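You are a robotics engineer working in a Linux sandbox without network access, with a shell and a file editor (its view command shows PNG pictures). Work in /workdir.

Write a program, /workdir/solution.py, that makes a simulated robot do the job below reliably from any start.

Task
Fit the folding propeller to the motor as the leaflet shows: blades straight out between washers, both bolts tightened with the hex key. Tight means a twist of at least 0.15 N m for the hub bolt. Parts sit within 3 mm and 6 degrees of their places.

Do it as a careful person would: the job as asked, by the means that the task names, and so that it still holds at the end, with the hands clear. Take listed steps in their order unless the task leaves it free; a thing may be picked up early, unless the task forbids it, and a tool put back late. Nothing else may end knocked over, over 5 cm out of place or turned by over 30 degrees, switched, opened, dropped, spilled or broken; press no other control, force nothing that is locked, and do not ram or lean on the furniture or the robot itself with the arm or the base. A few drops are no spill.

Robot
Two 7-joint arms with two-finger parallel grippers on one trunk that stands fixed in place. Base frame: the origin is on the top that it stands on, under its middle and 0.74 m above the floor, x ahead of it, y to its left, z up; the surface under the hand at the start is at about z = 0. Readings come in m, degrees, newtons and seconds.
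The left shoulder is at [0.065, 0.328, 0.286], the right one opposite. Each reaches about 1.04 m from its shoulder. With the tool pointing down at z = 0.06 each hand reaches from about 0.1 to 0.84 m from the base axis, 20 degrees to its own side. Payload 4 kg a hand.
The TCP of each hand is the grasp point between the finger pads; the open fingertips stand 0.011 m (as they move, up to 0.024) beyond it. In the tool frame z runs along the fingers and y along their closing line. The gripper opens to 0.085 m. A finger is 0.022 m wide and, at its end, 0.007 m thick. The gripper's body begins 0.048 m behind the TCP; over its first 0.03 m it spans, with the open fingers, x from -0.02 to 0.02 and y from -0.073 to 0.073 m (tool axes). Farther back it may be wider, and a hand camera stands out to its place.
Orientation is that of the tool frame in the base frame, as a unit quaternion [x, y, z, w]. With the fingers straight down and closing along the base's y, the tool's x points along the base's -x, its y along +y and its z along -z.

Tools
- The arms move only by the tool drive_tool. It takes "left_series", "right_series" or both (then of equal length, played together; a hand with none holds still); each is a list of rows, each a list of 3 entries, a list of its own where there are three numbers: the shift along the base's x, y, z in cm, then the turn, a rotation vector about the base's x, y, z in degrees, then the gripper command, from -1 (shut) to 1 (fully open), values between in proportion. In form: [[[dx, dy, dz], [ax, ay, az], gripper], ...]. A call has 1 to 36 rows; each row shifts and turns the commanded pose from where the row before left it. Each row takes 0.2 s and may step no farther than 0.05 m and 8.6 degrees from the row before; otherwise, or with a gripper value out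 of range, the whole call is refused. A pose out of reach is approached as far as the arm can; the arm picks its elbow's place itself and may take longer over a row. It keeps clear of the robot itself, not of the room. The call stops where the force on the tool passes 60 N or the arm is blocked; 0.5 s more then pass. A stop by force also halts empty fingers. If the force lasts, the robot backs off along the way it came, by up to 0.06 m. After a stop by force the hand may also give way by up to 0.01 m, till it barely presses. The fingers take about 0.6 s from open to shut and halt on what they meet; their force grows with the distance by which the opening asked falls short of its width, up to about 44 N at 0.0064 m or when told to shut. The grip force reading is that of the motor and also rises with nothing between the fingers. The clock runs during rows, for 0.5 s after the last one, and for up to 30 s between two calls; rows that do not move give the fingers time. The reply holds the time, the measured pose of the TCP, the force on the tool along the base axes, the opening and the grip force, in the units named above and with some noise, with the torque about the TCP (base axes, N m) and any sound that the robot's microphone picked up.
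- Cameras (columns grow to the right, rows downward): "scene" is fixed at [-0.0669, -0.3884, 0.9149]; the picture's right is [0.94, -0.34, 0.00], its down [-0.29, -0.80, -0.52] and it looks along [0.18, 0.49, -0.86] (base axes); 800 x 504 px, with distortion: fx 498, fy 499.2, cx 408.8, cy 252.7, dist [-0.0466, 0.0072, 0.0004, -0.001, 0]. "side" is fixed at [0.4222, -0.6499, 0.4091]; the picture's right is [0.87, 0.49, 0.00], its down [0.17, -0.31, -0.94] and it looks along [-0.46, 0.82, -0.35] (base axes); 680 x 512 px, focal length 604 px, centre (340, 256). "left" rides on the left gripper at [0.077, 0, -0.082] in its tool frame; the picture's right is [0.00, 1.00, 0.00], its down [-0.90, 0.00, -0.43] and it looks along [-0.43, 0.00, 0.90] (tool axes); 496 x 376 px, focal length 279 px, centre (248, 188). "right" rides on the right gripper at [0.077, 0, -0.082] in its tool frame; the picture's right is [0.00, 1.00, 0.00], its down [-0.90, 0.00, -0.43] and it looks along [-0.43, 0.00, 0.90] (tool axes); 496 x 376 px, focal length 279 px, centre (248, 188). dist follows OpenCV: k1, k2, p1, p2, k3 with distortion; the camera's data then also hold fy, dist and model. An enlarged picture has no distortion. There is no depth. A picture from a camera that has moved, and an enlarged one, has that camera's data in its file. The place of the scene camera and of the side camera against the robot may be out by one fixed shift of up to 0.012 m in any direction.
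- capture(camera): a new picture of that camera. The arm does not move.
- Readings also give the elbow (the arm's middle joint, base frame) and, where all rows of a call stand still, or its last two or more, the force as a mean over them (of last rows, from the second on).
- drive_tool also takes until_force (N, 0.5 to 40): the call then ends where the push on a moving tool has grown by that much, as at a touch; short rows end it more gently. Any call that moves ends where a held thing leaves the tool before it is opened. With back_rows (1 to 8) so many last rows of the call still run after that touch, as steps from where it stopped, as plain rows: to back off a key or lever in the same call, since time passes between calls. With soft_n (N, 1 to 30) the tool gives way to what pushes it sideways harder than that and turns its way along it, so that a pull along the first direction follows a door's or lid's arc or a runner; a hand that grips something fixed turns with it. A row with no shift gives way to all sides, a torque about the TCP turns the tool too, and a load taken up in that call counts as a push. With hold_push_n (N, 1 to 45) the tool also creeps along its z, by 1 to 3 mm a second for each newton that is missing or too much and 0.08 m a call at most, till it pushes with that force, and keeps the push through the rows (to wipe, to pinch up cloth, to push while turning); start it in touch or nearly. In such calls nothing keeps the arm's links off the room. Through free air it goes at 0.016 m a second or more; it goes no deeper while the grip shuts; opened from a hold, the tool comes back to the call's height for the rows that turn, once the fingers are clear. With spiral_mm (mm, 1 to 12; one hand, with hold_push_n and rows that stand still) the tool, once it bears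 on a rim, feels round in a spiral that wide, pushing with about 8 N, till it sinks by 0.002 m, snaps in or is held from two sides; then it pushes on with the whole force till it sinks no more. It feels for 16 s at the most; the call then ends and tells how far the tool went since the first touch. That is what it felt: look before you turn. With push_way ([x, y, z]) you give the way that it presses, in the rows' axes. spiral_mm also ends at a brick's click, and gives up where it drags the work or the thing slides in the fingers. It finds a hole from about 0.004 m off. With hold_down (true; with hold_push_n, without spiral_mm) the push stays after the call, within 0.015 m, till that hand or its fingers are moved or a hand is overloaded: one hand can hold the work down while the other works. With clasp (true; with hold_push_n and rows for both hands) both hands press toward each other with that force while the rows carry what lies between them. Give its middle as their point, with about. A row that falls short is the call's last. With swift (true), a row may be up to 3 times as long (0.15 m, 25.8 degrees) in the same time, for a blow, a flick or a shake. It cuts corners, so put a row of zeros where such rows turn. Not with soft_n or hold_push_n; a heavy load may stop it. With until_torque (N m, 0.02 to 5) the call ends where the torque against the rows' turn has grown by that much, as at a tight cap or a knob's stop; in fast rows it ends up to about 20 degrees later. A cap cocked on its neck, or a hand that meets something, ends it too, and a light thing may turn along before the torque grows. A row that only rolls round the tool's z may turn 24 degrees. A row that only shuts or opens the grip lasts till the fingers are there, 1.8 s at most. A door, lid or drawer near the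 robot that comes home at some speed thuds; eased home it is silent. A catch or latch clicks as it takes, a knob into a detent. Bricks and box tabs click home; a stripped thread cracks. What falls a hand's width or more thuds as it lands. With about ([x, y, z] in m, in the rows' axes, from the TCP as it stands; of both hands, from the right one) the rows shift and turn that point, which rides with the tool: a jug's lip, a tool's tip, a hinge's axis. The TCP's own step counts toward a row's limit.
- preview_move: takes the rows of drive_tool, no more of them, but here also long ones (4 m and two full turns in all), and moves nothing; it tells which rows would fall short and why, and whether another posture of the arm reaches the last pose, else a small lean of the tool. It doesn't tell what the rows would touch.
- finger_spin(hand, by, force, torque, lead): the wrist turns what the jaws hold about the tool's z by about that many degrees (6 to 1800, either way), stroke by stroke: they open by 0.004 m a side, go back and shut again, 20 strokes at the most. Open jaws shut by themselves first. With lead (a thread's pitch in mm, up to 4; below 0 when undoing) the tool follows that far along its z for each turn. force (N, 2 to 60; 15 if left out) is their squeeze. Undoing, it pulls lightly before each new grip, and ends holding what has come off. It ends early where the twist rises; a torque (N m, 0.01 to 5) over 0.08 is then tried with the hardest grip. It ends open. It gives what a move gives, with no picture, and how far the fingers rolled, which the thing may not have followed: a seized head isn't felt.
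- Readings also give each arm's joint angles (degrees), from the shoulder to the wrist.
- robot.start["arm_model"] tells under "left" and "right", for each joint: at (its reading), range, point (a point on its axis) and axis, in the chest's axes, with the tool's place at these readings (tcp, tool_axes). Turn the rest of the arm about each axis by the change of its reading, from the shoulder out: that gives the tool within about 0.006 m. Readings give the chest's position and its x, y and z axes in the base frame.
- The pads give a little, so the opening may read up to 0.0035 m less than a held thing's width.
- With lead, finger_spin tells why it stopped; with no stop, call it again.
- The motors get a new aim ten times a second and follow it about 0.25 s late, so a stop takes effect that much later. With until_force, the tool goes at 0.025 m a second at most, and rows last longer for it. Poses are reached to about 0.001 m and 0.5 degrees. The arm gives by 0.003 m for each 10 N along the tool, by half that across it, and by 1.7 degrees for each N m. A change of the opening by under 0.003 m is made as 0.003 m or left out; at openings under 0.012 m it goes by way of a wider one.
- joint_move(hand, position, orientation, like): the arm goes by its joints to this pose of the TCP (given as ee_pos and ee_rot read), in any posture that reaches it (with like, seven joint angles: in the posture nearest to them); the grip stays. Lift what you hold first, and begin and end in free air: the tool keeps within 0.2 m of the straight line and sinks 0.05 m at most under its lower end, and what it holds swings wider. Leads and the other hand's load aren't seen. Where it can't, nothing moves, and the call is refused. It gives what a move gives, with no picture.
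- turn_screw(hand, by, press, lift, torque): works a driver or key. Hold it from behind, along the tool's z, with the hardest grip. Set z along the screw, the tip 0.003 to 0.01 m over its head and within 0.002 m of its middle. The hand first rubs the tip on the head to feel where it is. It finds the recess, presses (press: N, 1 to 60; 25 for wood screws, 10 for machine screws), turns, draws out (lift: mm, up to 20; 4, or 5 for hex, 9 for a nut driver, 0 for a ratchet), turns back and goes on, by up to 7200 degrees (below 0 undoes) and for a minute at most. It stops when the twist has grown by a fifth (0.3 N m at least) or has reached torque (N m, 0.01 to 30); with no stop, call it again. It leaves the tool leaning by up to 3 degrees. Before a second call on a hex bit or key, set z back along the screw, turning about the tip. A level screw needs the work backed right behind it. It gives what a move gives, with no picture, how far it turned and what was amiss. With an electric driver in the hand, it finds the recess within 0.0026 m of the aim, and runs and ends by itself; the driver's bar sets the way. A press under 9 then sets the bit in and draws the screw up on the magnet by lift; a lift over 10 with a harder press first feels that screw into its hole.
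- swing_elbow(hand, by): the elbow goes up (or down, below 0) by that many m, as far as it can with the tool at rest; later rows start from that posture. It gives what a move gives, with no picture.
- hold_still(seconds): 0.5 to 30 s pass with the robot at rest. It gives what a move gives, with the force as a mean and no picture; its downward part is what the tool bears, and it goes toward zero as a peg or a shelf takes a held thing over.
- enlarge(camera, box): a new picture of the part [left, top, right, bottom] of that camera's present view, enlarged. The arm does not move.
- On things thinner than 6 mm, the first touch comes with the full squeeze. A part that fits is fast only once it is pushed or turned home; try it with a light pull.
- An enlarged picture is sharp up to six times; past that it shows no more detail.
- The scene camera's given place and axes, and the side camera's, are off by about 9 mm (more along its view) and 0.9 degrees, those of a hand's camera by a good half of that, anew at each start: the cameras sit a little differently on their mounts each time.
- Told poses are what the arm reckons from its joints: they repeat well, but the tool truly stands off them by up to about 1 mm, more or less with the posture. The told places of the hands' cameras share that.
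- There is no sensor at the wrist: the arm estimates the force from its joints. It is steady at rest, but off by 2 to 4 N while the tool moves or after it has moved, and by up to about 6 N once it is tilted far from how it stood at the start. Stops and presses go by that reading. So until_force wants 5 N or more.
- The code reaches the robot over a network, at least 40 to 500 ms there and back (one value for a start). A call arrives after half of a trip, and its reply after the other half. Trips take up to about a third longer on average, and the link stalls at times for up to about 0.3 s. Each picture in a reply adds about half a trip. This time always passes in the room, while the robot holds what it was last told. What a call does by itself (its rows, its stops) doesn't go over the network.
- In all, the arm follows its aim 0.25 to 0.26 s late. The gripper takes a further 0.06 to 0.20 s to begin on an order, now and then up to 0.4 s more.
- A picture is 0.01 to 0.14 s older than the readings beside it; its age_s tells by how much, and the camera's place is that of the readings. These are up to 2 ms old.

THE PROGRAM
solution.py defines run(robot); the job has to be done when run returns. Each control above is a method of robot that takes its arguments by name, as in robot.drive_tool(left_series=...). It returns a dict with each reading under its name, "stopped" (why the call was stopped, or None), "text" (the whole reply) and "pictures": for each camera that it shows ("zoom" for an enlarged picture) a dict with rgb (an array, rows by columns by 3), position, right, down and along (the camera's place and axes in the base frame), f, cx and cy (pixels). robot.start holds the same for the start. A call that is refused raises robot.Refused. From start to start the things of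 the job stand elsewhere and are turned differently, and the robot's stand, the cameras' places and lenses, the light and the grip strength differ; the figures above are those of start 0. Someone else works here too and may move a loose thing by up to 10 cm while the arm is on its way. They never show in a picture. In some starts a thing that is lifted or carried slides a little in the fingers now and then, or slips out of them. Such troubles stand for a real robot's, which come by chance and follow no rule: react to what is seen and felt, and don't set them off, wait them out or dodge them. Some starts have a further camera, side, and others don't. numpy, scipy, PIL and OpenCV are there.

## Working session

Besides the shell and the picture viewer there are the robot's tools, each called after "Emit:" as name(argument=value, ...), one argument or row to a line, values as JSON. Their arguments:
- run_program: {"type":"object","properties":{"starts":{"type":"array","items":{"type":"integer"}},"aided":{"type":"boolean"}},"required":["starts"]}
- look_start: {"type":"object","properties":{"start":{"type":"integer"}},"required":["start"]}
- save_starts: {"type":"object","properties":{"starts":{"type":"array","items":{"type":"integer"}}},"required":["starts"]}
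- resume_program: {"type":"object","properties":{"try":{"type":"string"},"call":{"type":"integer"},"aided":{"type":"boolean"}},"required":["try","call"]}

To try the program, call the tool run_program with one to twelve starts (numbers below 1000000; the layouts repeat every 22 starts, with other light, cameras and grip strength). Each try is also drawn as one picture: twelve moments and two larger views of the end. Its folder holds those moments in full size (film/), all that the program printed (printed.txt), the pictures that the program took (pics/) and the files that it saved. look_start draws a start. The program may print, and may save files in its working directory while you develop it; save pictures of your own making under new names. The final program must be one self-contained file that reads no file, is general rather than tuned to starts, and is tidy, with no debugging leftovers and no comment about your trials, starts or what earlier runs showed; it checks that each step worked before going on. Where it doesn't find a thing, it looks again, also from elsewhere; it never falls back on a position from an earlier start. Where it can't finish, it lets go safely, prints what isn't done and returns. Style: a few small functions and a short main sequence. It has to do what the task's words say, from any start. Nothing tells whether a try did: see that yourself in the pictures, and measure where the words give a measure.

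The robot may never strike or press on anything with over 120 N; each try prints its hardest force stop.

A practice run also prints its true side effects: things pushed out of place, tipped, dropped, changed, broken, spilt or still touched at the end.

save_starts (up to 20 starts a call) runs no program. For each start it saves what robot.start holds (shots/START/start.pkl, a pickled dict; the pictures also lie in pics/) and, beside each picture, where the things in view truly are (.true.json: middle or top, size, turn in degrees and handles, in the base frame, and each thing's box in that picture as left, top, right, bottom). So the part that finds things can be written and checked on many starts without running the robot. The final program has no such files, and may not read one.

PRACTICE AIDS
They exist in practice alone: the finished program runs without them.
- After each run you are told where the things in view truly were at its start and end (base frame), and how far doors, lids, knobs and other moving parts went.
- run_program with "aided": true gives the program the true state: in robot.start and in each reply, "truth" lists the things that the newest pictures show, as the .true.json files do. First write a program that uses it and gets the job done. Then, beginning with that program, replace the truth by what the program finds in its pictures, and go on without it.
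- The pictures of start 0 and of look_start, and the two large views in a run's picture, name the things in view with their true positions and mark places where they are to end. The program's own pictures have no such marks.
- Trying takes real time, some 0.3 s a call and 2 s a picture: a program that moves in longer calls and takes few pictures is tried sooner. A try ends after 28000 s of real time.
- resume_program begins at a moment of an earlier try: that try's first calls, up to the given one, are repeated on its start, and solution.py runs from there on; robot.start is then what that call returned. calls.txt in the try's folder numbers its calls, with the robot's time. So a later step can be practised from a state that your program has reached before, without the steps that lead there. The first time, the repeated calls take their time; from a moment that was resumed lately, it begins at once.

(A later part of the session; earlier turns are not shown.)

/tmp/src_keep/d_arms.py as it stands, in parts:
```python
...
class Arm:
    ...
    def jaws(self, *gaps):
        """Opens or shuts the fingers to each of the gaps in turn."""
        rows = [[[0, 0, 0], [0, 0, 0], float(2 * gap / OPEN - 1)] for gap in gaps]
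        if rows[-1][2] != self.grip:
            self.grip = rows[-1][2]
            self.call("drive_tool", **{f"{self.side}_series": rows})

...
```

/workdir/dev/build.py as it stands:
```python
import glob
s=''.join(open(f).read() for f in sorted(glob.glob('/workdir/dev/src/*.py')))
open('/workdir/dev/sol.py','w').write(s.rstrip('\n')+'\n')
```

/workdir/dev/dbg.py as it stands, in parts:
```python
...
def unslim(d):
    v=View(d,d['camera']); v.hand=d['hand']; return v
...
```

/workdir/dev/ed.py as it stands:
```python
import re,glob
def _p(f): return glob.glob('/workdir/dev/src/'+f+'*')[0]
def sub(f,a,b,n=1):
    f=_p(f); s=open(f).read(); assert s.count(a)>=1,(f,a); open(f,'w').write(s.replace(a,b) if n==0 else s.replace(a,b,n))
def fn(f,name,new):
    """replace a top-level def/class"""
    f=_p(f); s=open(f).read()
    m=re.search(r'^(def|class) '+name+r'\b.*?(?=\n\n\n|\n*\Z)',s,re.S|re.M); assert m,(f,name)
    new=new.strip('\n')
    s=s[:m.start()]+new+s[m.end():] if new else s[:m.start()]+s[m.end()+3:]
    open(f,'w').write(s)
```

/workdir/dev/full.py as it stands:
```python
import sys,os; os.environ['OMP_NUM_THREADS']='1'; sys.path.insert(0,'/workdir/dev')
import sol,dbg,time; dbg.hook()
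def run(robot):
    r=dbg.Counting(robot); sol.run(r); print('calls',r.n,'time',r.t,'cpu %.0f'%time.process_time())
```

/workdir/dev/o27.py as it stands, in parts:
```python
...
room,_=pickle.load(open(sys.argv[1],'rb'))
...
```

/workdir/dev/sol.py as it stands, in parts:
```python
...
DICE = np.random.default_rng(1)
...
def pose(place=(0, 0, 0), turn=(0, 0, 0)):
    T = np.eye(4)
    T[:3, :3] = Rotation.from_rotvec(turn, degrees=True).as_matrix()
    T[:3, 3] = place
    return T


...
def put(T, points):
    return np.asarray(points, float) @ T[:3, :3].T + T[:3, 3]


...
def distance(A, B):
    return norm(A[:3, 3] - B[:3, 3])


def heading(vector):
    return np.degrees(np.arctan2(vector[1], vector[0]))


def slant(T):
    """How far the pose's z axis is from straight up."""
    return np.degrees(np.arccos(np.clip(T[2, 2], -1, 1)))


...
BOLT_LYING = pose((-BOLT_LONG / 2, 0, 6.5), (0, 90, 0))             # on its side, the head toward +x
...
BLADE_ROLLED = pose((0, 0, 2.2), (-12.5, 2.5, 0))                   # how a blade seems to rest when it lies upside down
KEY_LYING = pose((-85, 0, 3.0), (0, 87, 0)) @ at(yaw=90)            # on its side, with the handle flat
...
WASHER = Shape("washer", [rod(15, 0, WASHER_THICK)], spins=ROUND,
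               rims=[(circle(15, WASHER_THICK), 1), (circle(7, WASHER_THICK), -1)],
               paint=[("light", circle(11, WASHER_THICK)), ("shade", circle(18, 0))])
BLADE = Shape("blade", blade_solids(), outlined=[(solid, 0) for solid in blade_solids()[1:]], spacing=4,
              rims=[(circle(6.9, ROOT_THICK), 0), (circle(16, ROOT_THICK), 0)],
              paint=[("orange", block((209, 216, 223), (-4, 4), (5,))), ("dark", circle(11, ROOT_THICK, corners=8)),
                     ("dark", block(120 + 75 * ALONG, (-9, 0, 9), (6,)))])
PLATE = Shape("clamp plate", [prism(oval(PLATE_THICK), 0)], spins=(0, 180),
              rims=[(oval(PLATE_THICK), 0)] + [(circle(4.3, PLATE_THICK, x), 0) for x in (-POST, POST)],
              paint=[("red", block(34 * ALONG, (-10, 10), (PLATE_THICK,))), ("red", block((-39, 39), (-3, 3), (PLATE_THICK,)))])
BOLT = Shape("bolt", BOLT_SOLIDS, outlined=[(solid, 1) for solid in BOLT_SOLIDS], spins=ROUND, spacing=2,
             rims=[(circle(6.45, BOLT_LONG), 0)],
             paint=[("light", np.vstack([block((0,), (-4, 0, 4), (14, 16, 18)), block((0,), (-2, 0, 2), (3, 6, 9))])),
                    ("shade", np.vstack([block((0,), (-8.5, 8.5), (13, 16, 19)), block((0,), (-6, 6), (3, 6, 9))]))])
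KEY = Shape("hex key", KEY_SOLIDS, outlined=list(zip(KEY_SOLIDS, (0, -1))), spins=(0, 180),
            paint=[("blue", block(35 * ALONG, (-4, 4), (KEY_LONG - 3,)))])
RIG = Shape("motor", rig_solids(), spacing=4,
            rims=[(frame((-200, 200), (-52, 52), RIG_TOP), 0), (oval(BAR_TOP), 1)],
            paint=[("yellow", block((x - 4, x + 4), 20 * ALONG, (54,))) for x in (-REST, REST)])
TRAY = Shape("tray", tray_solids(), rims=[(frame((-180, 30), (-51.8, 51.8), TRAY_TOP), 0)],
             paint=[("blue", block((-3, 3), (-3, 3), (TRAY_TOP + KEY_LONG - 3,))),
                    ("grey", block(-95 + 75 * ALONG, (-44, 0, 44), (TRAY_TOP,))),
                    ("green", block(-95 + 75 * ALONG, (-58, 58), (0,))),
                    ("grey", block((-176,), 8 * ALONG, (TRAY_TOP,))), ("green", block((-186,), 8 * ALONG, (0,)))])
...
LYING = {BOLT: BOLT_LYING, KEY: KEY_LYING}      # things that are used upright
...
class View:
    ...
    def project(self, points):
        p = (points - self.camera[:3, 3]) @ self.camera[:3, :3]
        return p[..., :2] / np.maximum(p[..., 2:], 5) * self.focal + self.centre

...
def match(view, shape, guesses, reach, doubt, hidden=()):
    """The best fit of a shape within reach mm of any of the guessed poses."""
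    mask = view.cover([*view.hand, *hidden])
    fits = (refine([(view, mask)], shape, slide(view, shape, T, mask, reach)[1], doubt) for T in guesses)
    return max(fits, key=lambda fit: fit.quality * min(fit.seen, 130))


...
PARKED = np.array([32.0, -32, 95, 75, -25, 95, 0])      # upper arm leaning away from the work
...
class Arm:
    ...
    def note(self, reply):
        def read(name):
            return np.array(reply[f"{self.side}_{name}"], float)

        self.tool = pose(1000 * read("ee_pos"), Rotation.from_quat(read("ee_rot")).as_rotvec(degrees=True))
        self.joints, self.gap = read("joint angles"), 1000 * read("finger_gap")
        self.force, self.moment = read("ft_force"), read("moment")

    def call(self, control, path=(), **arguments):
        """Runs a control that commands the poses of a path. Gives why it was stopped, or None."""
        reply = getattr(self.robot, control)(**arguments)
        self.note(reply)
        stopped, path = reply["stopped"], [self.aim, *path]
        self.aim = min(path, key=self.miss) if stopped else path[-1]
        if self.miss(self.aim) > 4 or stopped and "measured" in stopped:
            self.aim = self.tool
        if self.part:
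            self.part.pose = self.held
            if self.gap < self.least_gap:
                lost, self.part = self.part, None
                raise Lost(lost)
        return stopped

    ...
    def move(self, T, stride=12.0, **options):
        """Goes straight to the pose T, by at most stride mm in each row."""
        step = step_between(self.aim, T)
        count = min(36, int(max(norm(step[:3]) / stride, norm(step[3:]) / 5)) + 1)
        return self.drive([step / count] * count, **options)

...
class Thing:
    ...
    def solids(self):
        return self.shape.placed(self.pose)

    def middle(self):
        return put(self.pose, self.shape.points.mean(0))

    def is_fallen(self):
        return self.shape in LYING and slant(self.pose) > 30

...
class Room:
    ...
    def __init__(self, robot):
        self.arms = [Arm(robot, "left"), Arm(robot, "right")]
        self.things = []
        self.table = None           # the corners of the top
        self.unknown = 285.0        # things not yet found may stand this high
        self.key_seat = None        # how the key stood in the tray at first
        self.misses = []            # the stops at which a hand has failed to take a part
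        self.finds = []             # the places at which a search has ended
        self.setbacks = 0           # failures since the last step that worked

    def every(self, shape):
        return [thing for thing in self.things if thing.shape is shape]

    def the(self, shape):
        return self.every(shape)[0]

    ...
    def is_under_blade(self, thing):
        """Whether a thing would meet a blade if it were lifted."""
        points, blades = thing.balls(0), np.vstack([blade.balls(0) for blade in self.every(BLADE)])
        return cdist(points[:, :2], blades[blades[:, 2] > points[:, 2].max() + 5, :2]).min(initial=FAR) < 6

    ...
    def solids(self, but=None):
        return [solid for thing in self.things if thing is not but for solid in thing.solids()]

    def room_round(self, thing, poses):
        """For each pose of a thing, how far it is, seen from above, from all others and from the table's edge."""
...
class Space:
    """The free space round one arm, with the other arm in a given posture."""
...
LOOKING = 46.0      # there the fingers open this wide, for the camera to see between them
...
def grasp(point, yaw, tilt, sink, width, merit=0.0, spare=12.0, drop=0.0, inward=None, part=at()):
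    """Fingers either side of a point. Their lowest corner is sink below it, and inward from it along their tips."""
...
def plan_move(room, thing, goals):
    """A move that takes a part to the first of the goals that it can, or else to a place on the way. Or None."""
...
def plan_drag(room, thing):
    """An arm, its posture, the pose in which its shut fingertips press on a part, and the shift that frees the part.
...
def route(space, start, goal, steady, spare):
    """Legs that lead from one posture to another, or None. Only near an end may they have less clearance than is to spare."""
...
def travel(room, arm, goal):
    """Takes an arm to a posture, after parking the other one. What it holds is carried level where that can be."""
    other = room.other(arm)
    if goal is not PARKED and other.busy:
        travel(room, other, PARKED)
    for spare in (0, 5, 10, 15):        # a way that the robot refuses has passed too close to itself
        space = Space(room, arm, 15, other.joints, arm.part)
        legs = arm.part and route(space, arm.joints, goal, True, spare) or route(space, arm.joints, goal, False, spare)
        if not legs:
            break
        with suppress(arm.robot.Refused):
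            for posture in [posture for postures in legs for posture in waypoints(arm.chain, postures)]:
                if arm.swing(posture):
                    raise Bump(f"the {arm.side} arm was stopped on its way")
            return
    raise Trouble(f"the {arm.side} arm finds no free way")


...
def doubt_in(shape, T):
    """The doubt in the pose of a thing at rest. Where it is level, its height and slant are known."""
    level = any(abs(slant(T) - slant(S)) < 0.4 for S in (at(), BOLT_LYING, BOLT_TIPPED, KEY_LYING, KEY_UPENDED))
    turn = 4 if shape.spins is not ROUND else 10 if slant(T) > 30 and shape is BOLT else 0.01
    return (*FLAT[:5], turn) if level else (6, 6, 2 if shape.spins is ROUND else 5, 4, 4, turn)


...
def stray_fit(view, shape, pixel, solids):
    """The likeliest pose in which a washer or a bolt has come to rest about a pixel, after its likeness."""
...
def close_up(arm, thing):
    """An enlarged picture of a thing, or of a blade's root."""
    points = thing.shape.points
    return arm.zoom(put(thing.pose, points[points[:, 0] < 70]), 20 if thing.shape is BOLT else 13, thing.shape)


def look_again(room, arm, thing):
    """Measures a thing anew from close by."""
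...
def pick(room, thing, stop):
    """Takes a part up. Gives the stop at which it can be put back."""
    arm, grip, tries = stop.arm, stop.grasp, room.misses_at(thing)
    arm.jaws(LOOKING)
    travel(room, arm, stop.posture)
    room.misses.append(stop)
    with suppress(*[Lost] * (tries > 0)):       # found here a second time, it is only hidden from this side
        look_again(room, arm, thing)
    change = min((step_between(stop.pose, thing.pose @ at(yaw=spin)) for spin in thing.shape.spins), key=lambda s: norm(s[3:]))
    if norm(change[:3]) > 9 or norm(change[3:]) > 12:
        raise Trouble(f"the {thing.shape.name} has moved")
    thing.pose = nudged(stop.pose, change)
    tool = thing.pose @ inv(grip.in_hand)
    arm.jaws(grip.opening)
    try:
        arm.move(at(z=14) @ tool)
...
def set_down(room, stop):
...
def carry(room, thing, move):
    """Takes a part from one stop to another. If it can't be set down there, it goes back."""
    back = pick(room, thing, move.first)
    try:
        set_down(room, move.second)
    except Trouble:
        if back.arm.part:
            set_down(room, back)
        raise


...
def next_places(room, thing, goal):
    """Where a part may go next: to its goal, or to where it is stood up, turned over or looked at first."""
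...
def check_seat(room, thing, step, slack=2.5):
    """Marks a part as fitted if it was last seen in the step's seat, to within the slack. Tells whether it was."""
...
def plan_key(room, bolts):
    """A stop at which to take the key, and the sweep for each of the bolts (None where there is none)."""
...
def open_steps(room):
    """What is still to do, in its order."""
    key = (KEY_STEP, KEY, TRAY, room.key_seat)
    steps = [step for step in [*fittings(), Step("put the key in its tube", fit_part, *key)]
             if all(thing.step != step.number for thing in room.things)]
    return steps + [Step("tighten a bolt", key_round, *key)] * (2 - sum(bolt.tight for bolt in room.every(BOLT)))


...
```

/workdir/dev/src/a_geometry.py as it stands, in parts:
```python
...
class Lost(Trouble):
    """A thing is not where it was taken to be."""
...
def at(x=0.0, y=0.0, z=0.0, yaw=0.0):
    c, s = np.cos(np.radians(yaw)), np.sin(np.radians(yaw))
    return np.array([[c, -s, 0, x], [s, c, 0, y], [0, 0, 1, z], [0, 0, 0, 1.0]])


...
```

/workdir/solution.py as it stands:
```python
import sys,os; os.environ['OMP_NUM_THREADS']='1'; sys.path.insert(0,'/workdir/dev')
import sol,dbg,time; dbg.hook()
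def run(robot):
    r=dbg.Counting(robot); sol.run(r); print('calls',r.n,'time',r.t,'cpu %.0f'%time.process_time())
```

```bash
cd /workdir; grep -n "found\|pick \|stray.*f1\|!!\|feel\|gap\|drag" runs/076_start100/trace.txt | sed -n 4,62p | cut -d: -f2- | sed 's/  */ /g' | cut -c1-150
```

```text
[54] gap 30.0
[55] !! in travel : a washer is lost
[60] #27 stray washer 1.07 f1310 [244. 123. 18.] slant 0 head 76 TRUE-seen [ 1.3 1.5 -3. ] yaw 90.0 tilt 0.0
[61] #28 stray washer 0.95 f1326 [244. 73. 19.] slant 3 head -76 TRUE-seen [ 1.5 1.8 -4.1] yaw -60.4 tilt 0.0
[62] #29 stray washer 1.09 f1310 [197. 123. 18.] slant 0 head 93 TRUE-seen [ 0.9 1.6 -3. ] yaw -90.0 tilt 0.0
[63] #30 stray washer 0.86 f1360 [197. -47. 7.] slant 15 head -116 TRUE-seen [ 0.9 0.3 -1.3] yaw 12.9 tilt 22.0
[63] found [197. -47. 8.] slant 15 TRUE-seen [ 0.9 0.3 -1.3] yaw 12.9 tilt 22.0
[63] pick washer l m-1.2 t11 yaw47 at [197. -47. 7.] w 30 42.0
[66] #31 stray washer 1.07 f1204 [197. -48. 6.] slant 22 head 54 TRUE-seen [ 0.8 1.1 -0.2] yaw -73.5 tilt 22.0
[66] !! in pick : the washer has moved
[66] pick washer l m-1.5 t13 yaw-134 at [197. -48. 6.] w 30 42.0
[70] #32 stray washer 0.96 f1204 [198. -47. 7.] slant 12 head 29 TRUE-seen [-0.1 0.2 -1.5] yaw 17.0 tilt 22.0
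[70] !! in pick : the washer has moved
[70] pick washer l m-0.3 t37 yaw27 at [198. -47. 7.] w 30 42.0
[76] #33 stray washer 0.99 f1212 [198. -47. 6.] slant 22 head -134 TRUE-seen [ 0.7 0.8 -0.6] yaw -69.8 tilt 22.0
[76] !! in pick : the washer has moved
[76] pick washer l m-6.2 t13 yaw42 at [198. -47. 6.] w 30 42.0
[78] #34 stray washer 1.06 f1212 [196. -48. 6.] slant 22 head 54 TRUE-seen [ 1.3 0.9 -0.6] yaw 43.9 tilt 22.0
[78] !! in pick : the washer has moved
[78] drag washer left [197. -48. 8.] [60. 0. 0.] tilt 35
[83] feel True short 2.2 F [-2. 1. 2.] 
[87] !! in fit_part : a washer is lost
[92] #39 stray washer 0.93 f1310 [244. 73. 18.] slant 3 head -63 TRUE-seen [ 0.9 2.3 -3.5] yaw -60.3 tilt 0.0
[93] #40 stray washer 0.87 f1368 [198. -49. 7.] slant 14 head -53 TRUE-seen [ 1.6 0.9 -0.7] yaw -41.7 tilt 23.0
[93] found [198. -49. 8.] slant 14 TRUE-seen [ 1.6 0.9 -0.7] yaw -41.7 tilt 23.0
[93] pick washer l m-10.4 t49 yaw-59 at [198. -49. 7.] w 30 37
[96] #41 stray washer 0.99 f1177 [199. -48. 6.] slant 21 head -107 TRUE-seen [ 1. 0.7 -0.1] yaw -14.9 tilt 23.0
[96] !! in pick : the washer has moved
[96] drag washer left [199. -49. 7.] [42. 42. 0.] tilt 20
[102] feel True short 4.7 F [-1. 3. 1.] 
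[106] !! in fit_part : a washer is lost
[111] #49 stray washer 1.03 f1304 [244. 74. 18.] slant 0 head -100 TRUE-seen [ 0.9 1. -3.1] yaw -90.0 tilt 0.0
[112] #50 stray washer 0.89 f1292 [199. -47. 8.] slant 5 head -18 TRUE-seen [ 1.1 -0.7 -2.6] yaw 24.9 tilt 23.0
[112] found [199. -47. 10.] slant 5 TRUE-seen [ 1.1 -0.7 -2.6] yaw 24.9 tilt 23.0
[112] pick washer l m-3.3 t35 yaw15 at [244. 75. 15.] w 30 42.0
[118] feel False short -0.4 F [-1. 1. -0.] 
[120] gap 28.4
[128] feel False short 1.0 F [-1. 3. 5.] z 55.0
[132] drag washer left [199. -47. 10.] [55. 23. 0.] tilt 35
[138] feel True short 4.7 F [-1. 1. 1.] 
[142] !! in fit_part : a washer is lost
[147] #61 stray washer 0.89 f1368 [200. -49. 9.] slant 5 head -44 TRUE-seen [-0.2 -0. -3. ] yaw 54.9 tilt 22.0
[147] found [200. -49. 10.] slant 5 TRUE-seen [-0.2 -0. -3. ] yaw 54.9 tilt 22.0
[149] pick washer l m-4.5 t22 yaw-167 at [200. -49. 9.] w 30 37
[153] #63 stray washer 0.95 f1232 [200. -49. 7.] slant 17 head -46 TRUE-seen [-0.4 0.2 -1. ] yaw -4.3 tilt 22.0
[156] feel True short 3.8 F [0. 2. 3.] 
[160] !! in pick : a washer is lost
[166] #67 stray washer 0.83 f1360 [198. -40. 5.] slant 19 head -84 TRUE-seen [ 0.6 0.1 -0.7] yaw -11.8 tilt 19.0
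[166] found [198. -40. 7.] slant 19 TRUE-seen [ 0.6 0.1 -0.7] yaw -11.8 tilt 19.0
[168] pick washer l m-2.0 t6 yaw92 at [198. -40. 5.] w 30 42.0
[172] #69 stray washer 1.08 f1202 [199. -41. 5.] slant 19 head 88 TRUE-seen [ 0.4 0.3 -0.1] yaw 20.7 tilt 19.0
[172] !! in pick : the washer has moved
[172] pick washer l m-1.3 t6 yaw-90 at [199. -41. 5.] w 30 42.0
[176] #70 stray washer 1.00 f1190 [199. -40. 6.] slant 28 head 70 TRUE-seen [ 0.1 -0.7 -1. ] yaw 54.2 tilt 19.0
[179] feel False short 0.1 F [-1. 1. 1.] 
[181] gap 27.6
[188] feel False short 0.6 F [-0. 3. 4.] z 54.6
[192] pick blade r m-2.7 t45 yaw4 at [ 245. -561. -0.] w 32 44
[206] feel False short -0.4 F [-1. -0. -2.] 
```

```bash
cd /workdir/dev; cat > o33.py <<'E'
import pickle,glob,re,sys,sol,dbg
from sol import *
def load(r,n): return pickle.load(open(glob.glob(f'../runs/{r}/dbg/{n:03d}_washer.pkl')[0],'rb'))
r='076_start100'
for a,b in ((30,31),(31,32),(32,33),(31,33),(33,34),(40,41),(34,41),(61,63),(67,69),(69,70)):
    T=load(r,a)['fit'][1]; d=load(r,b); v=dbg.unslim(d['view'])
    hidden=[s for s in d['solids'] if s[:,2].max()>T[2,3]+1.25]
    f=match(v,WASHER,[T],8,doubt_in(WASHER,T),hidden); S=d['fit'][1]
    g=match(v,WASHER,[S],8,doubt_in(WASHER,S),hidden)
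    print(a,b,'from %.0f@%.0f -> %.0f@%.0f q%.2f n%d'%(slant(T),heading(T[:,2]),slant(f.pose),heading(f.pose[:,2]),f.quality,f.seen),' stray %.0f@%.0f q%.2f'%(slant(S),heading(S[:,2]),g.quality))
E
python3 o33.py
```

```text
30 31 from 15@-116 -> 11@-117 q0.35 n187  stray 22@54 q0.95
31 32 from 22@54 -> 22@58 q0.79 n187  stray 12@29 q0.84
32 33 from 12@29 -> 19@53 q0.78 n184  stray 22@-134 q0.83
31 33 from 22@54 -> 20@54 q0.76 n184  stray 22@-134 q0.87
33 34 from 22@-134 -> 23@-135 q0.38 n146  stray 22@54 q0.94
40 41 from 14@-53 -> 21@-110 q0.88 n141  stray 21@-107 q0.87
34 41 from 22@54 -> 20@39 q0.78 n184  stray 21@-107 q0.87
61 63 from 5@-44 -> 14@-52 q0.83 n185  stray 17@-46 q0.83
67 69 from 19@-84 -> 18@-83 q0.33 n174  stray 19@88 q0.95
69 70 from 19@88 -> 19@79 q0.83 n187  stray 28@70 q0.85
```

```bash
cd /workdir; awk -F'[][]' '$2>=388 && $2<=500' runs/075_start52/trace.txt | grep "found\|pick \|stray.*f1\|!!\|gap\|drag\| set " | sed 's/  */ /g' | cut -c1-150 | head -30; awk -F'[][]' '$2>=303 && $2<=390' runs/076_start89/trace.txt | grep "found\|pick \|stray.*f1\|!!\|gap\|drag\| set " | sed 's/  */ /g' | cut -c1-150 | head -30
```

```text
[391] pick bolt r m-1.1 t40 yaw26 at [192. 126. 8.] w 13 23.0
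[394] #67 stray bolt 0.73 f1114 [194. 125. 11.] slant 90 head -155 TRUE-seen [-0.5 -0.2 0.6] yaw -12.1 tilt 90.0
[394] !! in pick : the bolt has moved
[402] pick bolt r m-8.1 t25 yaw0 at [194. 125. 11.] w 13 25.083333333333336
[406] #71 stray bolt 0.60 f1114 [193. 126. 11.] slant 90 head -153 TRUE-seen [-0.2 -0.2 0.5] yaw -8.9 tilt 90.0
[411] gap 14.0
[411] set r m-8.5 t25 yaw-15 at [108. 201. 6.]
[419] #72 stray bolt 0.82 f1124 [109. 200. 6.] slant 90 head -179 TRUE-seen [-1. -0. -0.5] yaw 89.6 tilt 89.0
[428] pick bolt r m-5.0 t-35 yaw1 at [109. 200. 6.] w 13 23
[435] !! in pick : the bolt has moved
[445] pick bolt r m-8.1 t-20 yaw0 at [106. 198. 3.] w 13 23
[452] #80 stray bolt 0.75 f1080 [109. 200. 6.] slant 90 head -180 TRUE-seen [-0.5 0.5 -0.5] yaw 86.3 tilt 89.0
[452] !! in pick : the bolt has moved
[461] pick bolt r m-3.5 t15 yaw0 at [109. 200. 6.] w 13 23.0
[467] #84 stray bolt 0.68 f1139 [108. 200. 7.] slant 90 head -179 TRUE-seen [-0.3 -0.1 -0.5] yaw 89.8 tilt 89.0
[472] gap 12.8
[472] set r m-1.4 t15 yaw124 at [274. 237. 6.]
[482] #85 stray bolt 0.87 f1139 [274. 238. 7.] slant 90 head -56 TRUE-seen [ 0.5 0.4 -0.5] yaw -43.0 tilt 89.0
[492] pick bolt r m-6.1 t-40 yaw124 at [274. 238. 7.] w 13 23
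[305] pick bolt l m-1.4 t41 yaw32 at [143. 571. 8.] w 13 23.0
[314] #71 stray bolt 0.78 f1091 [145. 572. 12.] slant 90 head -148 TRUE-seen [ 0.1 -1. 0.3] yaw 0.2 tilt 90.0
[314] !! in pick : the bolt has moved
[314] pick bolt l m-7.7 t35 yaw32 at [145. 572. 12.] w 13 23.0
[316] #72 stray bolt 0.48 f1088 [145. 574. 12.] slant 90 head -150 TRUE-seen [ 0.2 -2.6 0.4] yaw 16.5 tilt 90.0
[321] gap 13.1
[321] set l m-2.1 t35 yaw-2 at [ 96. 734. 6.]
[329] #73 stray bolt 0.69 f1103 [ 96. 733. 7.] slant 90 head 177 TRUE-seen [ 0.2 -0.5 -0.6] yaw -89.5 tilt 89.0
[329] pick bolt l m-5.2 t25 yaw50 at [165. 599. 12.] w 20.0 30.0
[332] #74 stray bolt 0.86 f1278 [165. 599. 12.] slant 90 head 139 TRUE-seen [ 1. -0.8 0.3] yaw -1.3 tilt 90.0
[337] gap 20.0
[337] set l m-3.2 t10 yaw-85 at [269. 743. 6.]
[345] #75 stray bolt 0.98 f1262 [269. 742. 6.] slant 90 head 5 TRUE-seen [ 0.6 -0.3 -0.5] yaw -85.9 tilt 89.0
[345] pick bolt l m-5.5 t-35 yaw-3 at [ 96. 733. 7.] w 13 23
[353] gap 12.9
[353] set l m-5.2 t55 yaw15 at [153. 625. 7.]
[368] pick bolt l m-2.8 t35 yaw30 at [155. 626. 5.] w 13 25.0
[376] gap 11.5
[376] set l m-4.0 t35 yaw-60 at [145. 224. 68.]
[388] pick bolt l m-4.1 t-35 yaw-175 at [269. 742. 6.] w 13 23
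```

```bash
cd /workdir/dev; cat > e1.py <<'E'
from ed import *
fn('h_handling','look_again','''def look_again(room, arm, thing):
    """Measures a thing anew from close by."""
    arm.jaws(LOOKING)
    shape, view, others = thing.shape, close_up(arm, thing), room.solids(but=thing)
    hidden, doubt = [solid for solid in others if solid[:, 2].max() > thing.middle()[2]], doubt_in(shape, thing.pose)
    rolled = BLADE_ROLLED if shape is BLADE and thing.face_up is False else at()
    guesses = [at(z=z) @ thing.pose @ rolled for z in ((0, -6, 6) if doubt[2] > 2 else (0,))]
    fit = match(view, shape, guesses, 8, doubt, hidden)
    sure, T, least = fit.quality, fit.pose @ inv(rolled), 0.75 if shape is BOLT else 0.6
    if slant(thing.pose) > 3 and (shape is BOLT or shape is WASHER and sure < 0.72):        # it may lean another way
        (sure, T), least = stray_fit(view, shape, view.project(thing.middle()), others), 0.4
    if sure < least:
        raise Lost(thing)
    thing.pose = T
''')
E
python3 e1.py; python3 build.py; sed -n 1,30p src/d_arms.py; cat o28.py; cat o27.py; ls ../runs/076_start89/*.pkl | head -3; sed -n 1,40p src/a_geometry.py
```

```text
# ---------------------------------------------------------------- arms

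OPEN = 85.0
PARKED = np.array([32.0, -32, 95, 75, -25, 95, 0])      # upper arm leaning away from the work


def camera_pose(picture):
    T = np.eye(4)
    T[:3, :3] = Rotation.from_matrix(np.c_[picture["right"], picture["down"], picture["along"]]).as_matrix()
    T[:3, 3] = 1000 * np.asarray(picture["position"])
    return T


class Chain:
    """Forward and inverse kinematics of one arm."""

    def __init__(self, start, side):
        model, chest = start["arm_model"][side], 1000 * np.array(start["chest position"])
        self.read_at, self.limits = np.array(model["at"]), np.array(model["range"])
        self.pivots = 1000 * np.array(model["point"]) + chest
        self.axes = np.array(model["axis"]) / norm(model["axis"], axis=1)[:, None]
        self.tool = pose(1000 * np.array(model["tcp"]) + chest,
                         Rotation.from_matrix(np.transpose(model["tool_axes"])).as_rotvec(degrees=True))
        (self.upright,), (pivots,), (axes,) = self.forward(np.zeros((1, 7)))
        self.senses = np.sign(axes.sum(1))
        self.shoulder = np.r_[pivots[0, :2], pivots[1, 2]]
        self.lengths = np.diff([*pivots[[1, 3, 5], 2], self.upright[2, 3]])

    def forward(self, postures):
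        """Tool poses, joint places and joint axes for rows of joint angles."""
"""plans and routes on saved states"""
import sys,glob,time,os; os.environ['OMP_NUM_THREADS']='1'; sys.path.insert(0,'/workdir/dev')
import sol,dbg,pickle
from sol import *
for d in sys.argv[1:]:
  out=[]
  for f in sorted(glob.glob('/workdir/runs/%s/state_*.pkl'%d),key=lambda f:int(f.split('_')[-1][:-4]))[:14]:
    room,_=pickle.load(open(f,'rb'))
    for t in room.things: t.__dict__.setdefault('firm',t.tight)
    step=open_steps(room)[0]; t0=time.time()
    if step.work is not fit_part:
        try: stop,sw=plan_key(room,room.every(BOLT)); out.append('key %s %s'%(stop.arm.side[0],[s and s.angle for s in sw]))
        except Trouble as e: out.append(str(e))
        break
    goal=room.the(step.base).pose@step.seat
    for thing in sorted((t for t in room.every(step.shape) if not t.step),key=lambda t:distance(t.pose,goal)):
        if m:=plan_move(room,thing,next_places(room,thing,goal)): break
    if not m: out.append('S%d NOPLAN'%step.number); continue
    arm=m.first.arm; arm.gap=46
    r1=route(Space(room,arm,15),arm.joints,m.first.posture,False,0)
    arm.part,arm.in_hand,arm.gap=thing,m.first.grasp.in_hand,m.first.grasp.width
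    sp=Space(room,arm,15,PARKED,thing); r2=route(sp,m.first.posture,m.second.posture,True,0); r3=r2 or route(sp,m.first.posture,m.second.posture,False,0)
    out.append('S%d%s %s/%s%s %.0fs'%(step.number,'' if distance(m.second.pose,goal)<10 else 'r',r1 and len(r1),r3 and len(r3),'' if r2 else '*',time.time()-t0))
  print(d,'; '.join(out),flush=True)
import sys; sys.path.insert(0,'/workdir/dev')
import sol,dbg,pickle
from sol import *
room,_=pickle.load(open(sys.argv[1],'rb'))
for a in room.arms: print(a.side,'joints',a.joints.round(),'tool',a.tool[:3,3].round(),'z',a.tool[:3,2].round(2),'x',a.tool[:3,0].round(2),'gap',round(a.gap),'F',a.force.round(), 'elbow',a.chain.forward(a.joints[None])[1][0,3].round(),'wrist',a.chain.forward(a.joints[None])[1][0,5].round())
for t in room.things:
    if t.shape in (LEAFLET,RIG,TRAY,PLATE,KEY): print(t.shape.name,t.pose[:3,3].round(),'yaw %.1f'%heading(t.pose[:,0]),'mid',t.middle().round())
L=room.the(LEAFLET); print(put(L.pose,L.shape.solids[0]).round())
../runs/076_start89/state_0.pkl
../runs/076_start89/state_1.pkl
../runs/076_start89/state_10.pkl
"""Fits the folding propeller to the motor and tightens both bolts with the hex key.

Lengths are in mm and angles in degrees. A pose is a 4 x 4 matrix in the base frame.
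The sections: geometry, shapes, pictures, arms, room, planning, finding, handling, key work, main.
"""
from collections import namedtuple
from contextlib import suppress
from functools import cached_property
from itertools import accumulate, islice, product, takewhile

import cv2
import numpy as np
from numpy.linalg import inv, norm
from scipy.spatial import ConvexHull
from scipy.spatial.distance import cdist
from scipy.spatial.transform import Rotation

DICE = np.random.default_rng(1)


class Trouble(Exception):
    """A step did not work."""


class Bump(Trouble):
    """An arm has met something on its way."""


class Lost(Trouble):
    """A thing is not where it was taken to be."""

    def __init__(self, thing):
        super().__init__(f"a {thing.shape.name} is lost")
        self.thing = thing


# ---------------------------------------------------------------- geometry

def pose(place=(0, 0, 0), turn=(0, 0, 0)):
    T = np.eye(4)
```

```bash
cd /workdir/dev; cat > e1.py <<'E'
from ed import *
sub('a_geometry','''class Bump(Trouble):''','''class Refusal(Trouble):
    """The robot would not carry out an order."""


class Bump(Trouble):''')
sub('d_arms','''        reply = getattr(self.robot, control)(**arguments)
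        self.note(reply)''','''        try:
            reply = getattr(self.robot, control)(**arguments)
        except self.robot.Refused as refusal:
            raise Refusal(f"the {self.side} arm refuses a move") from refusal
        self.note(reply)''')
sub('f_planning','with suppress(arm.robot.Refused):','with suppress(Refusal):')
E
python3 e1.py; python3 build.py; grep -n "Refused" dbg.py sol.py | cut -c1-160
cat > o34.py <<'E'
"""virtual assembly with the whole table shifted against the robot"""
import sys,glob,time,os; os.environ['OMP_NUM_THREADS']='1'; sys.path.insert(0,'/workdir/dev')
import sol,dbg,pickle
from sol import *
def go(room,arm,goal):
    other=room.other(arm); other.joints=PARKED.copy()
    sp=Space(room,arm,15,PARKED,arm.part)
    r=arm.part and route(sp,arm.joints,goal,True,0) or route(sp,arm.joints,goal,False,0)
    if r: arm.joints=goal
    return bool(r)
def trial(d,x,y):
    room,_=pickle.load(open('/workdir/runs/%s/state_0.pkl'%d,'rb'))
    rig=room.the(RIG); s=np.array([x-rig.pose[0,3],np.sign(rig.pose[1,3])*y-rig.pose[1,3]])
    for t in room.things: t.pose=at(*s)@t.pose
    room.table=np.float32(room.table+s)
    for t in room.things:
        if t.shape in (BLADE,PLATE):
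            while room.room_round(t,[t.pose])[0]<8: t.pose=at(*DICE.normal(0,12,2))@t.pose
    for a in room.arms: a.joints=PARKED.copy()
    out=[]; t0=time.time(); fewest=99
    for n in range(40):
        steps=open_steps(room); step=steps[0]
        room.setbacks,fewest=room.setbacks+1 if len(steps)>=fewest else 0,min(fewest,len(steps))
        if room.setbacks>6: out.append('GIVEUP'); break
        if step.work is not fit_part:
            loose=[b for b in room.every(BOLT) if not b.tight]
            try: stop,sw=plan_key(room,loose)
            except Trouble as e: out.append('NOKEY'); continue
            arm=stop.arm; arm.gap=46; ok=go(room,arm,stop.posture)
            arm.part,arm.in_hand,arm.gap=room.the(KEY),stop.grasp.in_hand,18
            for b,w in zip(loose,sw):
                if w and ok:
                    b.tight=go(room,arm,w.posture); out.append('key%s%d%s'%(arm.side[0],w.angle,'' if b.tight else '!way'))
            if not (ok and go(room,arm,stop.posture)): out.append('key!way')
            arm.part=None
            if all(b.tight for b in loose): break
            continue
        goal=room.the(step.base).pose@step.seat; m=None
        for thing in sorted((t for t in room.every(step.shape) if not t.step),key=lambda t:distance(t.pose,goal)+30*slant(t.pose)):
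            if not room.is_under_blade(thing) and (m:=plan_move(room,thing,next_places(room,thing,goal))): break
        if not m:
            try: *_,shift=plan_drag(room,thing); thing.pose=at(*shift)@thing.pose; out.append('S%d drag'%step.number)
            except Trouble: out.append('S%d NOPLAN'%step.number)
            continue
        arm=m.first.arm; arm.gap=46
        if not go(room,arm,m.first.posture): out.append('S%d!way1'%step.number); continue
        arm.part,arm.in_hand,arm.gap=thing,m.first.grasp.in_hand,m.first.grasp.width
        ok=go(room,arm,m.second.posture); arm.part=None
        if not ok: out.append('S%d!way2'%step.number); continue
        thing.pose=at(z=-m.second.grasp.drop)@m.second.pose
        if not check_seat(room,thing,step): out.append('S%dr'%step.number)
    print(d,x,y,' '.join(out),'%.0fs'%(time.time()-t0),flush=True)
for a in sys.argv[1:]:
    d,x,y=a.split(','); trial(d,float(x),float(y))
E
A="075_start93 075_start66 076_start99 076_start91"; C="076_start89 076_start100 075_start52 075_start62"
(for d in $A; do python3 o34.py $d,205,250 $d,155,200 $d,205,200 $d,155,300; done > /tmp/o34a.txt 2>&1 &) ; for d in $C; do timeout 140 python3 o34.py $d,145,200 $d,195,250 $d,145,300 $d,245,200; done > /tmp/o34b.txt 2>&1; cat /tmp/o34a.txt /tmp/o34b.txt
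```

```text
dbg.py:95:    def __init__(s,robot,n=0): s.r=robot; s.n=n; s.start=robot.start; s.Refused=robot.Refused; s.last=None; s.t=0; s.truth=[]; s.joints={}; R[0]=s
dbg.py:103:            except s.Refused as e: log('REFUSED',name,e,k.get('hand'),np.round(k.get('like',0)),'from',np.round(s.joints.get(k.get('hand'),0))); rais
sol.py:667:        except self.robot.Refused as refusal:
075_start93 205.0 250.0 S9r S9r keyr180 keyr180 69s
075_start93 155.0 200.0 S9 drag S9r keyr180 keyr180 61s
075_start93 205.0 200.0 S9 drag S9r keyr180 keyr180 51s
076_start89 145.0 200.0 S8r S8r S8r S9r keyl180 keyl180 27s
076_start89 195.0 250.0 S8r S8r S8r S9r keyl180 keyl180 21s
076_start100 145.0 200.0 S9r S9r keyl120 keyl120 15s
076_start100 195.0 250.0 S9r S9r keyl180 keyl180 36s
075_start52 145.0 200.0 S9r S9r keyl120 keyl120 21s
075_start52 195.0 250.0 S9r S9r keyl180 keyl120 16s
075_start62 145.0 200.0 keyl180 keyl180 11s
075_start62 195.0 250.0 keyl180 keyl180 13s
```

```bash
cd /workdir/dev; pkill -f o34.py; sleep 1; pkill -f o34.py; sleep 1; pkill -f o34.py; sleep 1; pkill -f o34.py; sed -i 's/            while room.room_round(t,\[t.pose\])\[0\]<8: t.pose=at(\*DICE.normal(0,12,2))@t.pose/            P=[at(*DICE.normal(0,k\/4,2))@t.pose for k in range(400)]; t.pose=P[int(np.argmax(room.room_round(t,P)>8))]/' o34.py
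A="075_start93 075_start66 076_start99 076_start91"; C="076_start89 076_start100 075_start52 075_start62"
(for d in $A; do timeout 260 python3 o34.py $d,155,300 $d,205,250 $d,155,200 $d,205,200 ; done > /tmp/o34a.txt 2>&1 &) ; for d in $C; do timeout 140 python3 o34.py $d,145,300 $d,245,200 $d,195,150 $d,245,250; done > /tmp/o34b.txt 2>&1; cat /tmp/o34a.txt /tmp/o34b.txt
```

```text
(no output)
```

```bash
cd /workdir/dev; ps aux | grep "[o]34" | awk '{print $2}' | head; ps aux | grep "[p]ython3 o3" | awk '{print $2}' | xargs -r kill; python3 - <<'E'
s=open('o34.py').read()
s=s.replace("            while room.room_round(t,[t.pose])[0]<8: t.pose=at(*DICE.normal(0,12,2))@t.pose","            P=[at(*DICE.normal(0,k/4,2))@t.pose for k in range(400)]; t.pose=P[int(np.argmax(room.room_round(t,P)>8))]")
open('o35.py','w').write(s)
E
grep -c argmax o35.py; ps aux | grep "[p]ython3" | cut -c1-150
```

```text
16304
16305
1
agent    16331  0.0  0.0   7696  3180 ?        S    16:07   0:00 timeout 260 python3 o34.py 076_start91,155,300 076_start91,205,250 076_start91,155,20
```

```bash
cd /workdir/dev; kill 16331 16332 2>/dev/null; sleep 1
A="075_start93 075_start66 076_start99 076_start91"; C="076_start89 076_start100 075_start52 075_start62"
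(for d in $A; do timeout 200 python3 o35.py $d,205,250 $d,155,200 $d,205,200 $d,155,300 ; done > /tmp/o34a.txt 2>&1 &) ; for d in $C; do timeout 140 python3 o35.py $d,245,200 $d,195,150 $d,245,250 $d,145,300 ; done > /tmp/o34b.txt 2>&1; cat /tmp/o34a.txt /tmp/o34b.txt
```

```text
075_start93 205.0 250.0 S9r S9r keyr180 keyr180 64s
075_start93 155.0 200.0 S9 drag S9r keyr180 keyr180 55s
075_start93 205.0 200.0 S9 drag S9r keyr180 keyr180 42s
075_start66 205.0 250.0 S9r S9r keyr180 keyr180 21s
075_start66 155.0 200.0 S7 drag S9r S9r keyr180 keyr180 39s
075_start66 205.0 200.0 S3!way2 S3!way2 S3!way2 S3!way2 S3!way2 S3!way2 S3!way2 GIVEUP 82s
076_start99 205.0 250.0 S9r keyr180 keyr180 20s
076_start99 155.0 200.0 S7 drag S9r keyr180 keyr180 25s
076_start99 205.0 200.0 S9r keyr180 keyr180 17s
076_start89 245.0 200.0 S8r S8r S8r S9r keyl180 keyl180 35s
076_start89 195.0 150.0 S8r S8r S8r S9r keyl180 keyl180 29s
076_start89 245.0 250.0 S8r S8r S8r S9r keyl180 keyl180 29s
076_start100 245.0 200.0 S9r S9r keyl180 keyl180 25s
076_start100 195.0 150.0 S9r S9r keyl180 keyl180 16s
076_start100 245.0 250.0 S9r S9r keyl180 keyl180 16s
075_start52 245.0 200.0 S9r S9r keyl180 keyl180 16s
075_start52 195.0 150.0 S9r S9r keyl180 keyl180 16s
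075_start52 245.0 250.0 S9r S9r keyl180 keyl180 11s
075_start62 245.0 200.0 keyl180 keyl180 7s
075_start62 195.0 150.0 keyl180 keyl180 8s
075_start62 245.0 250.0 keyl180 keyl180 10s
```

```bash
cd /workdir/dev; sed -e 's/        if not ok: out.append/        if not ok:\n            arm.part=thing; sp=Space(room,arm,15,PARKED,thing); print(arm.side,thing.pose[:3,3].round(),heading(thing.pose[:,0]),m.first.posture.round(),m.second.posture.round(),list(sp.clearances(np.array([m.first.posture,m.second.posture]))),room.the(LEAFLET).pose[:3,3].round(),heading(room.the(LEAFLET).pose[:,0]),[room.from_edge(T[:,3]) for T in arm.chain.forward(np.array([m.first.posture,m.second.posture]))[0]]); arm.part=None\n        if not ok: out.append/' o35.py > o36.py; timeout 200 python3 o36.py 075_start66,205,200 075_start66,205,200 | cut -c1-260
```

```text
left [139. 490.  -0.] 4.2273616862089645 [  86.  -45. -134.  140.  -49.   69. -156.] [  99.   31.   29.  129.   15.   60. -151.] [np.float64(4.5074757021398), np.float64(15.610809496457136)] [421. 122.  -0.] 6.044961318813224 [129.93346907868275, 202.607311525
left [139. 490.  -0.] 4.2273616862089645 [  86.  -45. -134.  140.  -49.   69. -156.] [  99.   31.   29.  129.   15.   60. -151.] [np.float64(4.5074757021398), np.float64(15.610809496457136)] [421. 122.  -0.] 6.044961318813224 [129.93346907868275, 202.607311525
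left [139. 490.  -0.] 4.2273616862089645 [  86.  -45. -134.  140.  -49.   69. -156.] [  99.   31.   29.  129.   15.   60. -151.] [np.float64(4.5074757021398), np.float64(15.610809496457136)] [421. 122.  -0.] 6.044961318813224 [129.93346907868275, 202.607311525
left [139. 490.  -0.] 4.2273616862089645 [  86.  -45. -134.  140.  -49.   69. -156.] [  99.   31.   29.  129.   15.   60. -151.] [np.float64(4.5074757021398), np.float64(15.610809496457136)] [421. 122.  -0.] 6.044961318813224 [129.93346907868275, 202.607311525
left [139. 490.  -0.] 4.2273616862089645 [  86.  -45. -134.  140.  -49.   69. -156.] [  99.   31.   29.  129.   15.   60. -151.] [np.float64(4.5074757021398), np.float64(15.610809496457136)] [421. 122.  -0.] 6.044961318813224 [129.93346907868275, 202.607311525
left [139. 490.  -0.] 4.2273616862089645 [  86.  -45. -134.  140.  -49.   69. -156.] [  99.   31.   29.  129.   15.   60. -151.] [np.float64(4.5074757021398), np.float64(15.610809496457136)] [421. 122.  -0.] 6.044961318813224 [129.93346907868275, 202.607311525
left [139. 490.  -0.] 4.2273616862089645 [  86.  -45. -134.  140.  -49.   69. -156.] [  99.   31.   29.  129.   15.   60. -151.] [np.float64(4.5074757021398), np.float64(15.610809496457136)] [421. 122.  -0.] 6.044961318813224 [129.93346907868275, 202.607311525
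075_start66 205.0 200.0 S3!way2 S3!way2 S3!way2 S3!way2 S3!way2 S3!way2 S3!way2 GIVEUP 79s
left [139. 490.  -0.] 4.2273616862089645 [  86.  -45. -134.  140.  -49.   69. -156.] [  99.   31.   29.  129.   15.   60. -151.] [np.float64(4.5074757021398), np.float64(15.610809496457136)] [421. 122.  -0.] 6.044961318813224 [129.93346907868275, 202.607311525
left [139. 490.  -0.] 4.2273616862089645 [  86.  -45. -134.  140.  -49.   69. -156.] [  99.   31.   29.  129.   15.   60. -151.] [np.float64(4.5074757021398), np.float64(15.610809496457136)] [421. 122.  -0.] 6.044961318813224 [129.93346907868275, 202.607311525
left [139. 490.  -0.] 4.2273616862089645 [  86.  -45. -134.  140.  -49.   69. -156.] [  99.   31.   29.  129.   15.   60. -151.] [np.float64(4.5074757021398), np.float64(15.610809496457136)] [421. 122.  -0.] 6.044961318813224 [129.93346907868275, 202.607311525
left [139. 490.  -0.] 4.2273616862089645 [  86.  -45. -134.  140.  -49.   69. -156.] [  99.   31.   29.  129.   15.   60. -151.] [np.float64(4.5074757021398), np.float64(15.610809496457136)] [421. 122.  -0.] 6.044961318813224 [129.93346907868275, 202.607311525
left [139. 490.  -0.] 4.2273616862089645 [  86.  -45. -134.  140.  -49.   69. -156.] [  99.   31.   29.  129.   15.   60. -151.] [np.float64(4.5074757021398), np.float64(15.610809496457136)] [421. 122.  -0.] 6.044961318813224 [129.93346907868275, 202.607311525
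left [139. 490.  -0.] 4.2273616862089645 [  86.  -45. -134.  140.  -49.   69. -156.] [  99.   31.   29.  129.   15.   60. -151.] [np.float64(4.5074757021398), np.float64(15.610809496457136)] [421. 122.  -0.] 6.044961318813224 [129.93346907868275, 202.607311525
left [139. 490.  -0.] 4.2273616862089645 [  86.  -45. -134.  140.  -49.   69. -156.] [  99.   31.   29.  129.   15.   60. -151.] [np.float64(4.5074757021398), np.float64(15.610809496457136)] [421. 122.  -0.] 6.044961318813224 [129.93346907868275, 202.607311525
075_start66 205.0 200.0 S3!way2 S3!way2 S3!way2 S3!way2 S3!way2 S3!way2 S3!way2 GIVEUP 78s
```

```bash
cd /workdir/dev; cat > e1.py <<'E'
from ed import *
sub('h_handling','''    travel(room, arm, stop.posture)
    room.misses.append(stop)
''','''    room.misses.append(stop)
    travel(room, arm, stop.posture)
''')
sub('h_handling','''        if back.arm.part:
            set_down(room, back)''','''        if back.arm.part:
            room.misses += [move.first, move.second]
            set_down(room, back)''')
sub('e_room','# the stops at which a hand has failed to take a part','# the stops at which a hand has failed to take a part or to set it down')
E
python3 e1.py; python3 build.py; python3 - <<'E'
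s=open('o35.py').read()
s=s.replace("out.append('S%d!way1'%step.number); continue","out.append('S%d!way1'%step.number); room.misses.append(m.first); continue").replace("out.append('S%d!way2'%step.number); continue","out.append('S%d!way2'%step.number); room.misses+=[m.first,m.second]; continue")
open('o35.py','w').write(s)
E
(timeout 500 python3 o35.py 076_start94,205,200 076_start98,205,200 076_start102,205,200 076_start103,205,200 076_start92,205,200 076_start91,205,200 076_start94,155,200 076_start98,155,200 076_start102,155,200 076_start103,155,200 076_start92,155,200 076_start91,155,200 > /tmp/o34a.txt 2>&1 &); timeout 500 python3 o35.py 075_start66,205,200 075_start66,205,200 075_start68,205,200 075_start68,155,200 076_start94,205,250 076_start98,205,250 076_start102,205,250 076_start103,205,250 076_start104,145,200 076_start97,145,200 076_start95,145,200 075_start63,145,200; cat /tmp/o34a.txt
```

```text
075_start66 205.0 200.0 S3!way2 S3!way2 S3r S9r S9r keyr180 keyr180 73s
075_start66 205.0 200.0 S3!way2 S3!way2 S3r S9r S9r keyr180 keyr180 66s
075_start68 205.0 200.0 S9r S9r keyr180 keyr180 26s
075_start68 155.0 200.0 S9r S9r keyr180 keyr180 37s
076_start94 205.0 250.0 S3!way2 S3!way2 S3r keyr180 keyr180 49s
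076_start98 205.0 250.0 keyr180 keyr180 16s
076_start102 205.0 250.0 keyr180 keyr180 20s
076_start103 205.0 250.0 keyr180 keyr180 18s
076_start104 145.0 200.0 S7 drag keyl180 keyl180 14s
076_start97 145.0 200.0 keyl120 keyl120 10s
076_start95 145.0 200.0 S9r S9r keyl120 keyl120 19s
075_start63 145.0 200.0 keyl180 keyl180 14s
076_start94 205.0 200.0 S3r keyr180 keyr180 27s
076_start98 205.0 200.0 keyr180 keyr180 17s
076_start102 205.0 200.0 keyr180 keyr180 18s
076_start103 205.0 200.0 keyr180 keyr180 19s
076_start92 205.0 200.0 S4 drag keyr180 keyr180 23s
076_start91 205.0 200.0 S9r S9r keyr180 keyr180 21s
076_start94 155.0 200.0 S3r keyr180 keyr180 18s
076_start98 155.0 200.0 S3!way2 S7 drag keyr180 keyr180 35s
076_start102 155.0 200.0 keyr180 keyr180 27s
076_start103 155.0 200.0 S7 drag S7 drag S7 drag S7 drag keyr180 keyr180 58s
076_start92 155.0 200.0 S4 drag keyr180 keyr180 35s
076_start91 155.0 200.0 S9r S9r keyr180 keyr180 27s
```

```bash
cd /workdir/dev; python3 - <<'E'
s=open('o35.py').read()
a=s.index("    rig=room.the(RIG); s="); b=s.index("    for a in room.arms: a.joints")
s=s[:a]+'''    rng=np.random.default_rng(int(x)); rig,tray=room.the(RIG),room.the(TRAY); note=[]
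    def place(t,P,least=3):
        P=[T for T,r in zip(P,room.room_round(t,P)) if r>least]
        if P: t.pose=P[0]
    for t in room.things:
        if t.shape in (BLADE,PLATE):
            m=t.middle()*(1,1,0)
            place(t,[at(*m)@at(yaw=rng.uniform(0,360))@at(rng.uniform(40,100))@at(yaw=0)@at(*-m) for _ in range(0)]+[at(*(m+put(at(yaw=rng.uniform(0,360)),(rng.uniform(40,100),0,0))),rng.uniform(-20,20))@at(*-m)@t.pose for _ in range(50)])
    def somewhere(): 
        p=tray.middle()+rng.uniform(-.1,1.2)*(rig.middle()-tray.middle())+rng.normal(0,90,3); return at(p[0],p[1],0,rng.uniform(0,360))
    w=room.every(WASHER)[0]; place(w,[somewhere() for _ in range(50)],1)
    b=room.every(BOLT)[0]; place(b,[somewhere()@BOLT_LYING for _ in range(50)],1)
    k=room.the(KEY)
    if y: place(k,[somewhere()@KEY_LYING for _ in range(50)],1); k.step=None
'''+s[b:]
s=s.replace("room.setbacks>6","room.setbacks>12").replace("for n in range(40)","for n in range(70)")
s=s.replace("out.append('GIVEUP')","out.append('GIVEUP %s %s'%(thing.pose[:3,3].round(),round(heading(thing.pose[:,0]))))")
s=s.replace("        if not m:\n","        if not m and step.shape in LYING and not thing.is_fallen(): out.append('S%d NONE'%step.number); continue\n        if not m:\n")
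s=s[:s.index("for a in sys.argv[1:]")]+'''
import signal
def alarm(*a): raise TimeoutError
signal.signal(signal.SIGALRM,alarm)
ds=[os.path.basename(d) for d in sorted(glob.glob('/workdir/runs/07[56]_*'))]
for seed in (range(int(sys.argv[1]),int(sys.argv[2])) if len(sys.argv)==3 else map(int,sys.argv[2:])):
    signal.alarm(400)
    try: trial(ds[seed%len(ds)],seed,seed%2==0 or seed%3==0)
    except TimeoutError: print(ds[seed%len(ds)],seed,'TIMEOUT',flush=True)
'''
open('o37.py','w').write(s)
E
cp sol.py /tmp/sol_snapshot.py; nohup nice python3 o37.py 0 54 > /tmp/o37.txt 2>&1 &
cd /workdir; cp dev/full.py solution.py; sleep 45; cat /tmp/o37.txt
```

```text
075_start52 0 True S8r S9r S9r keyl180 keyl180 19s
```

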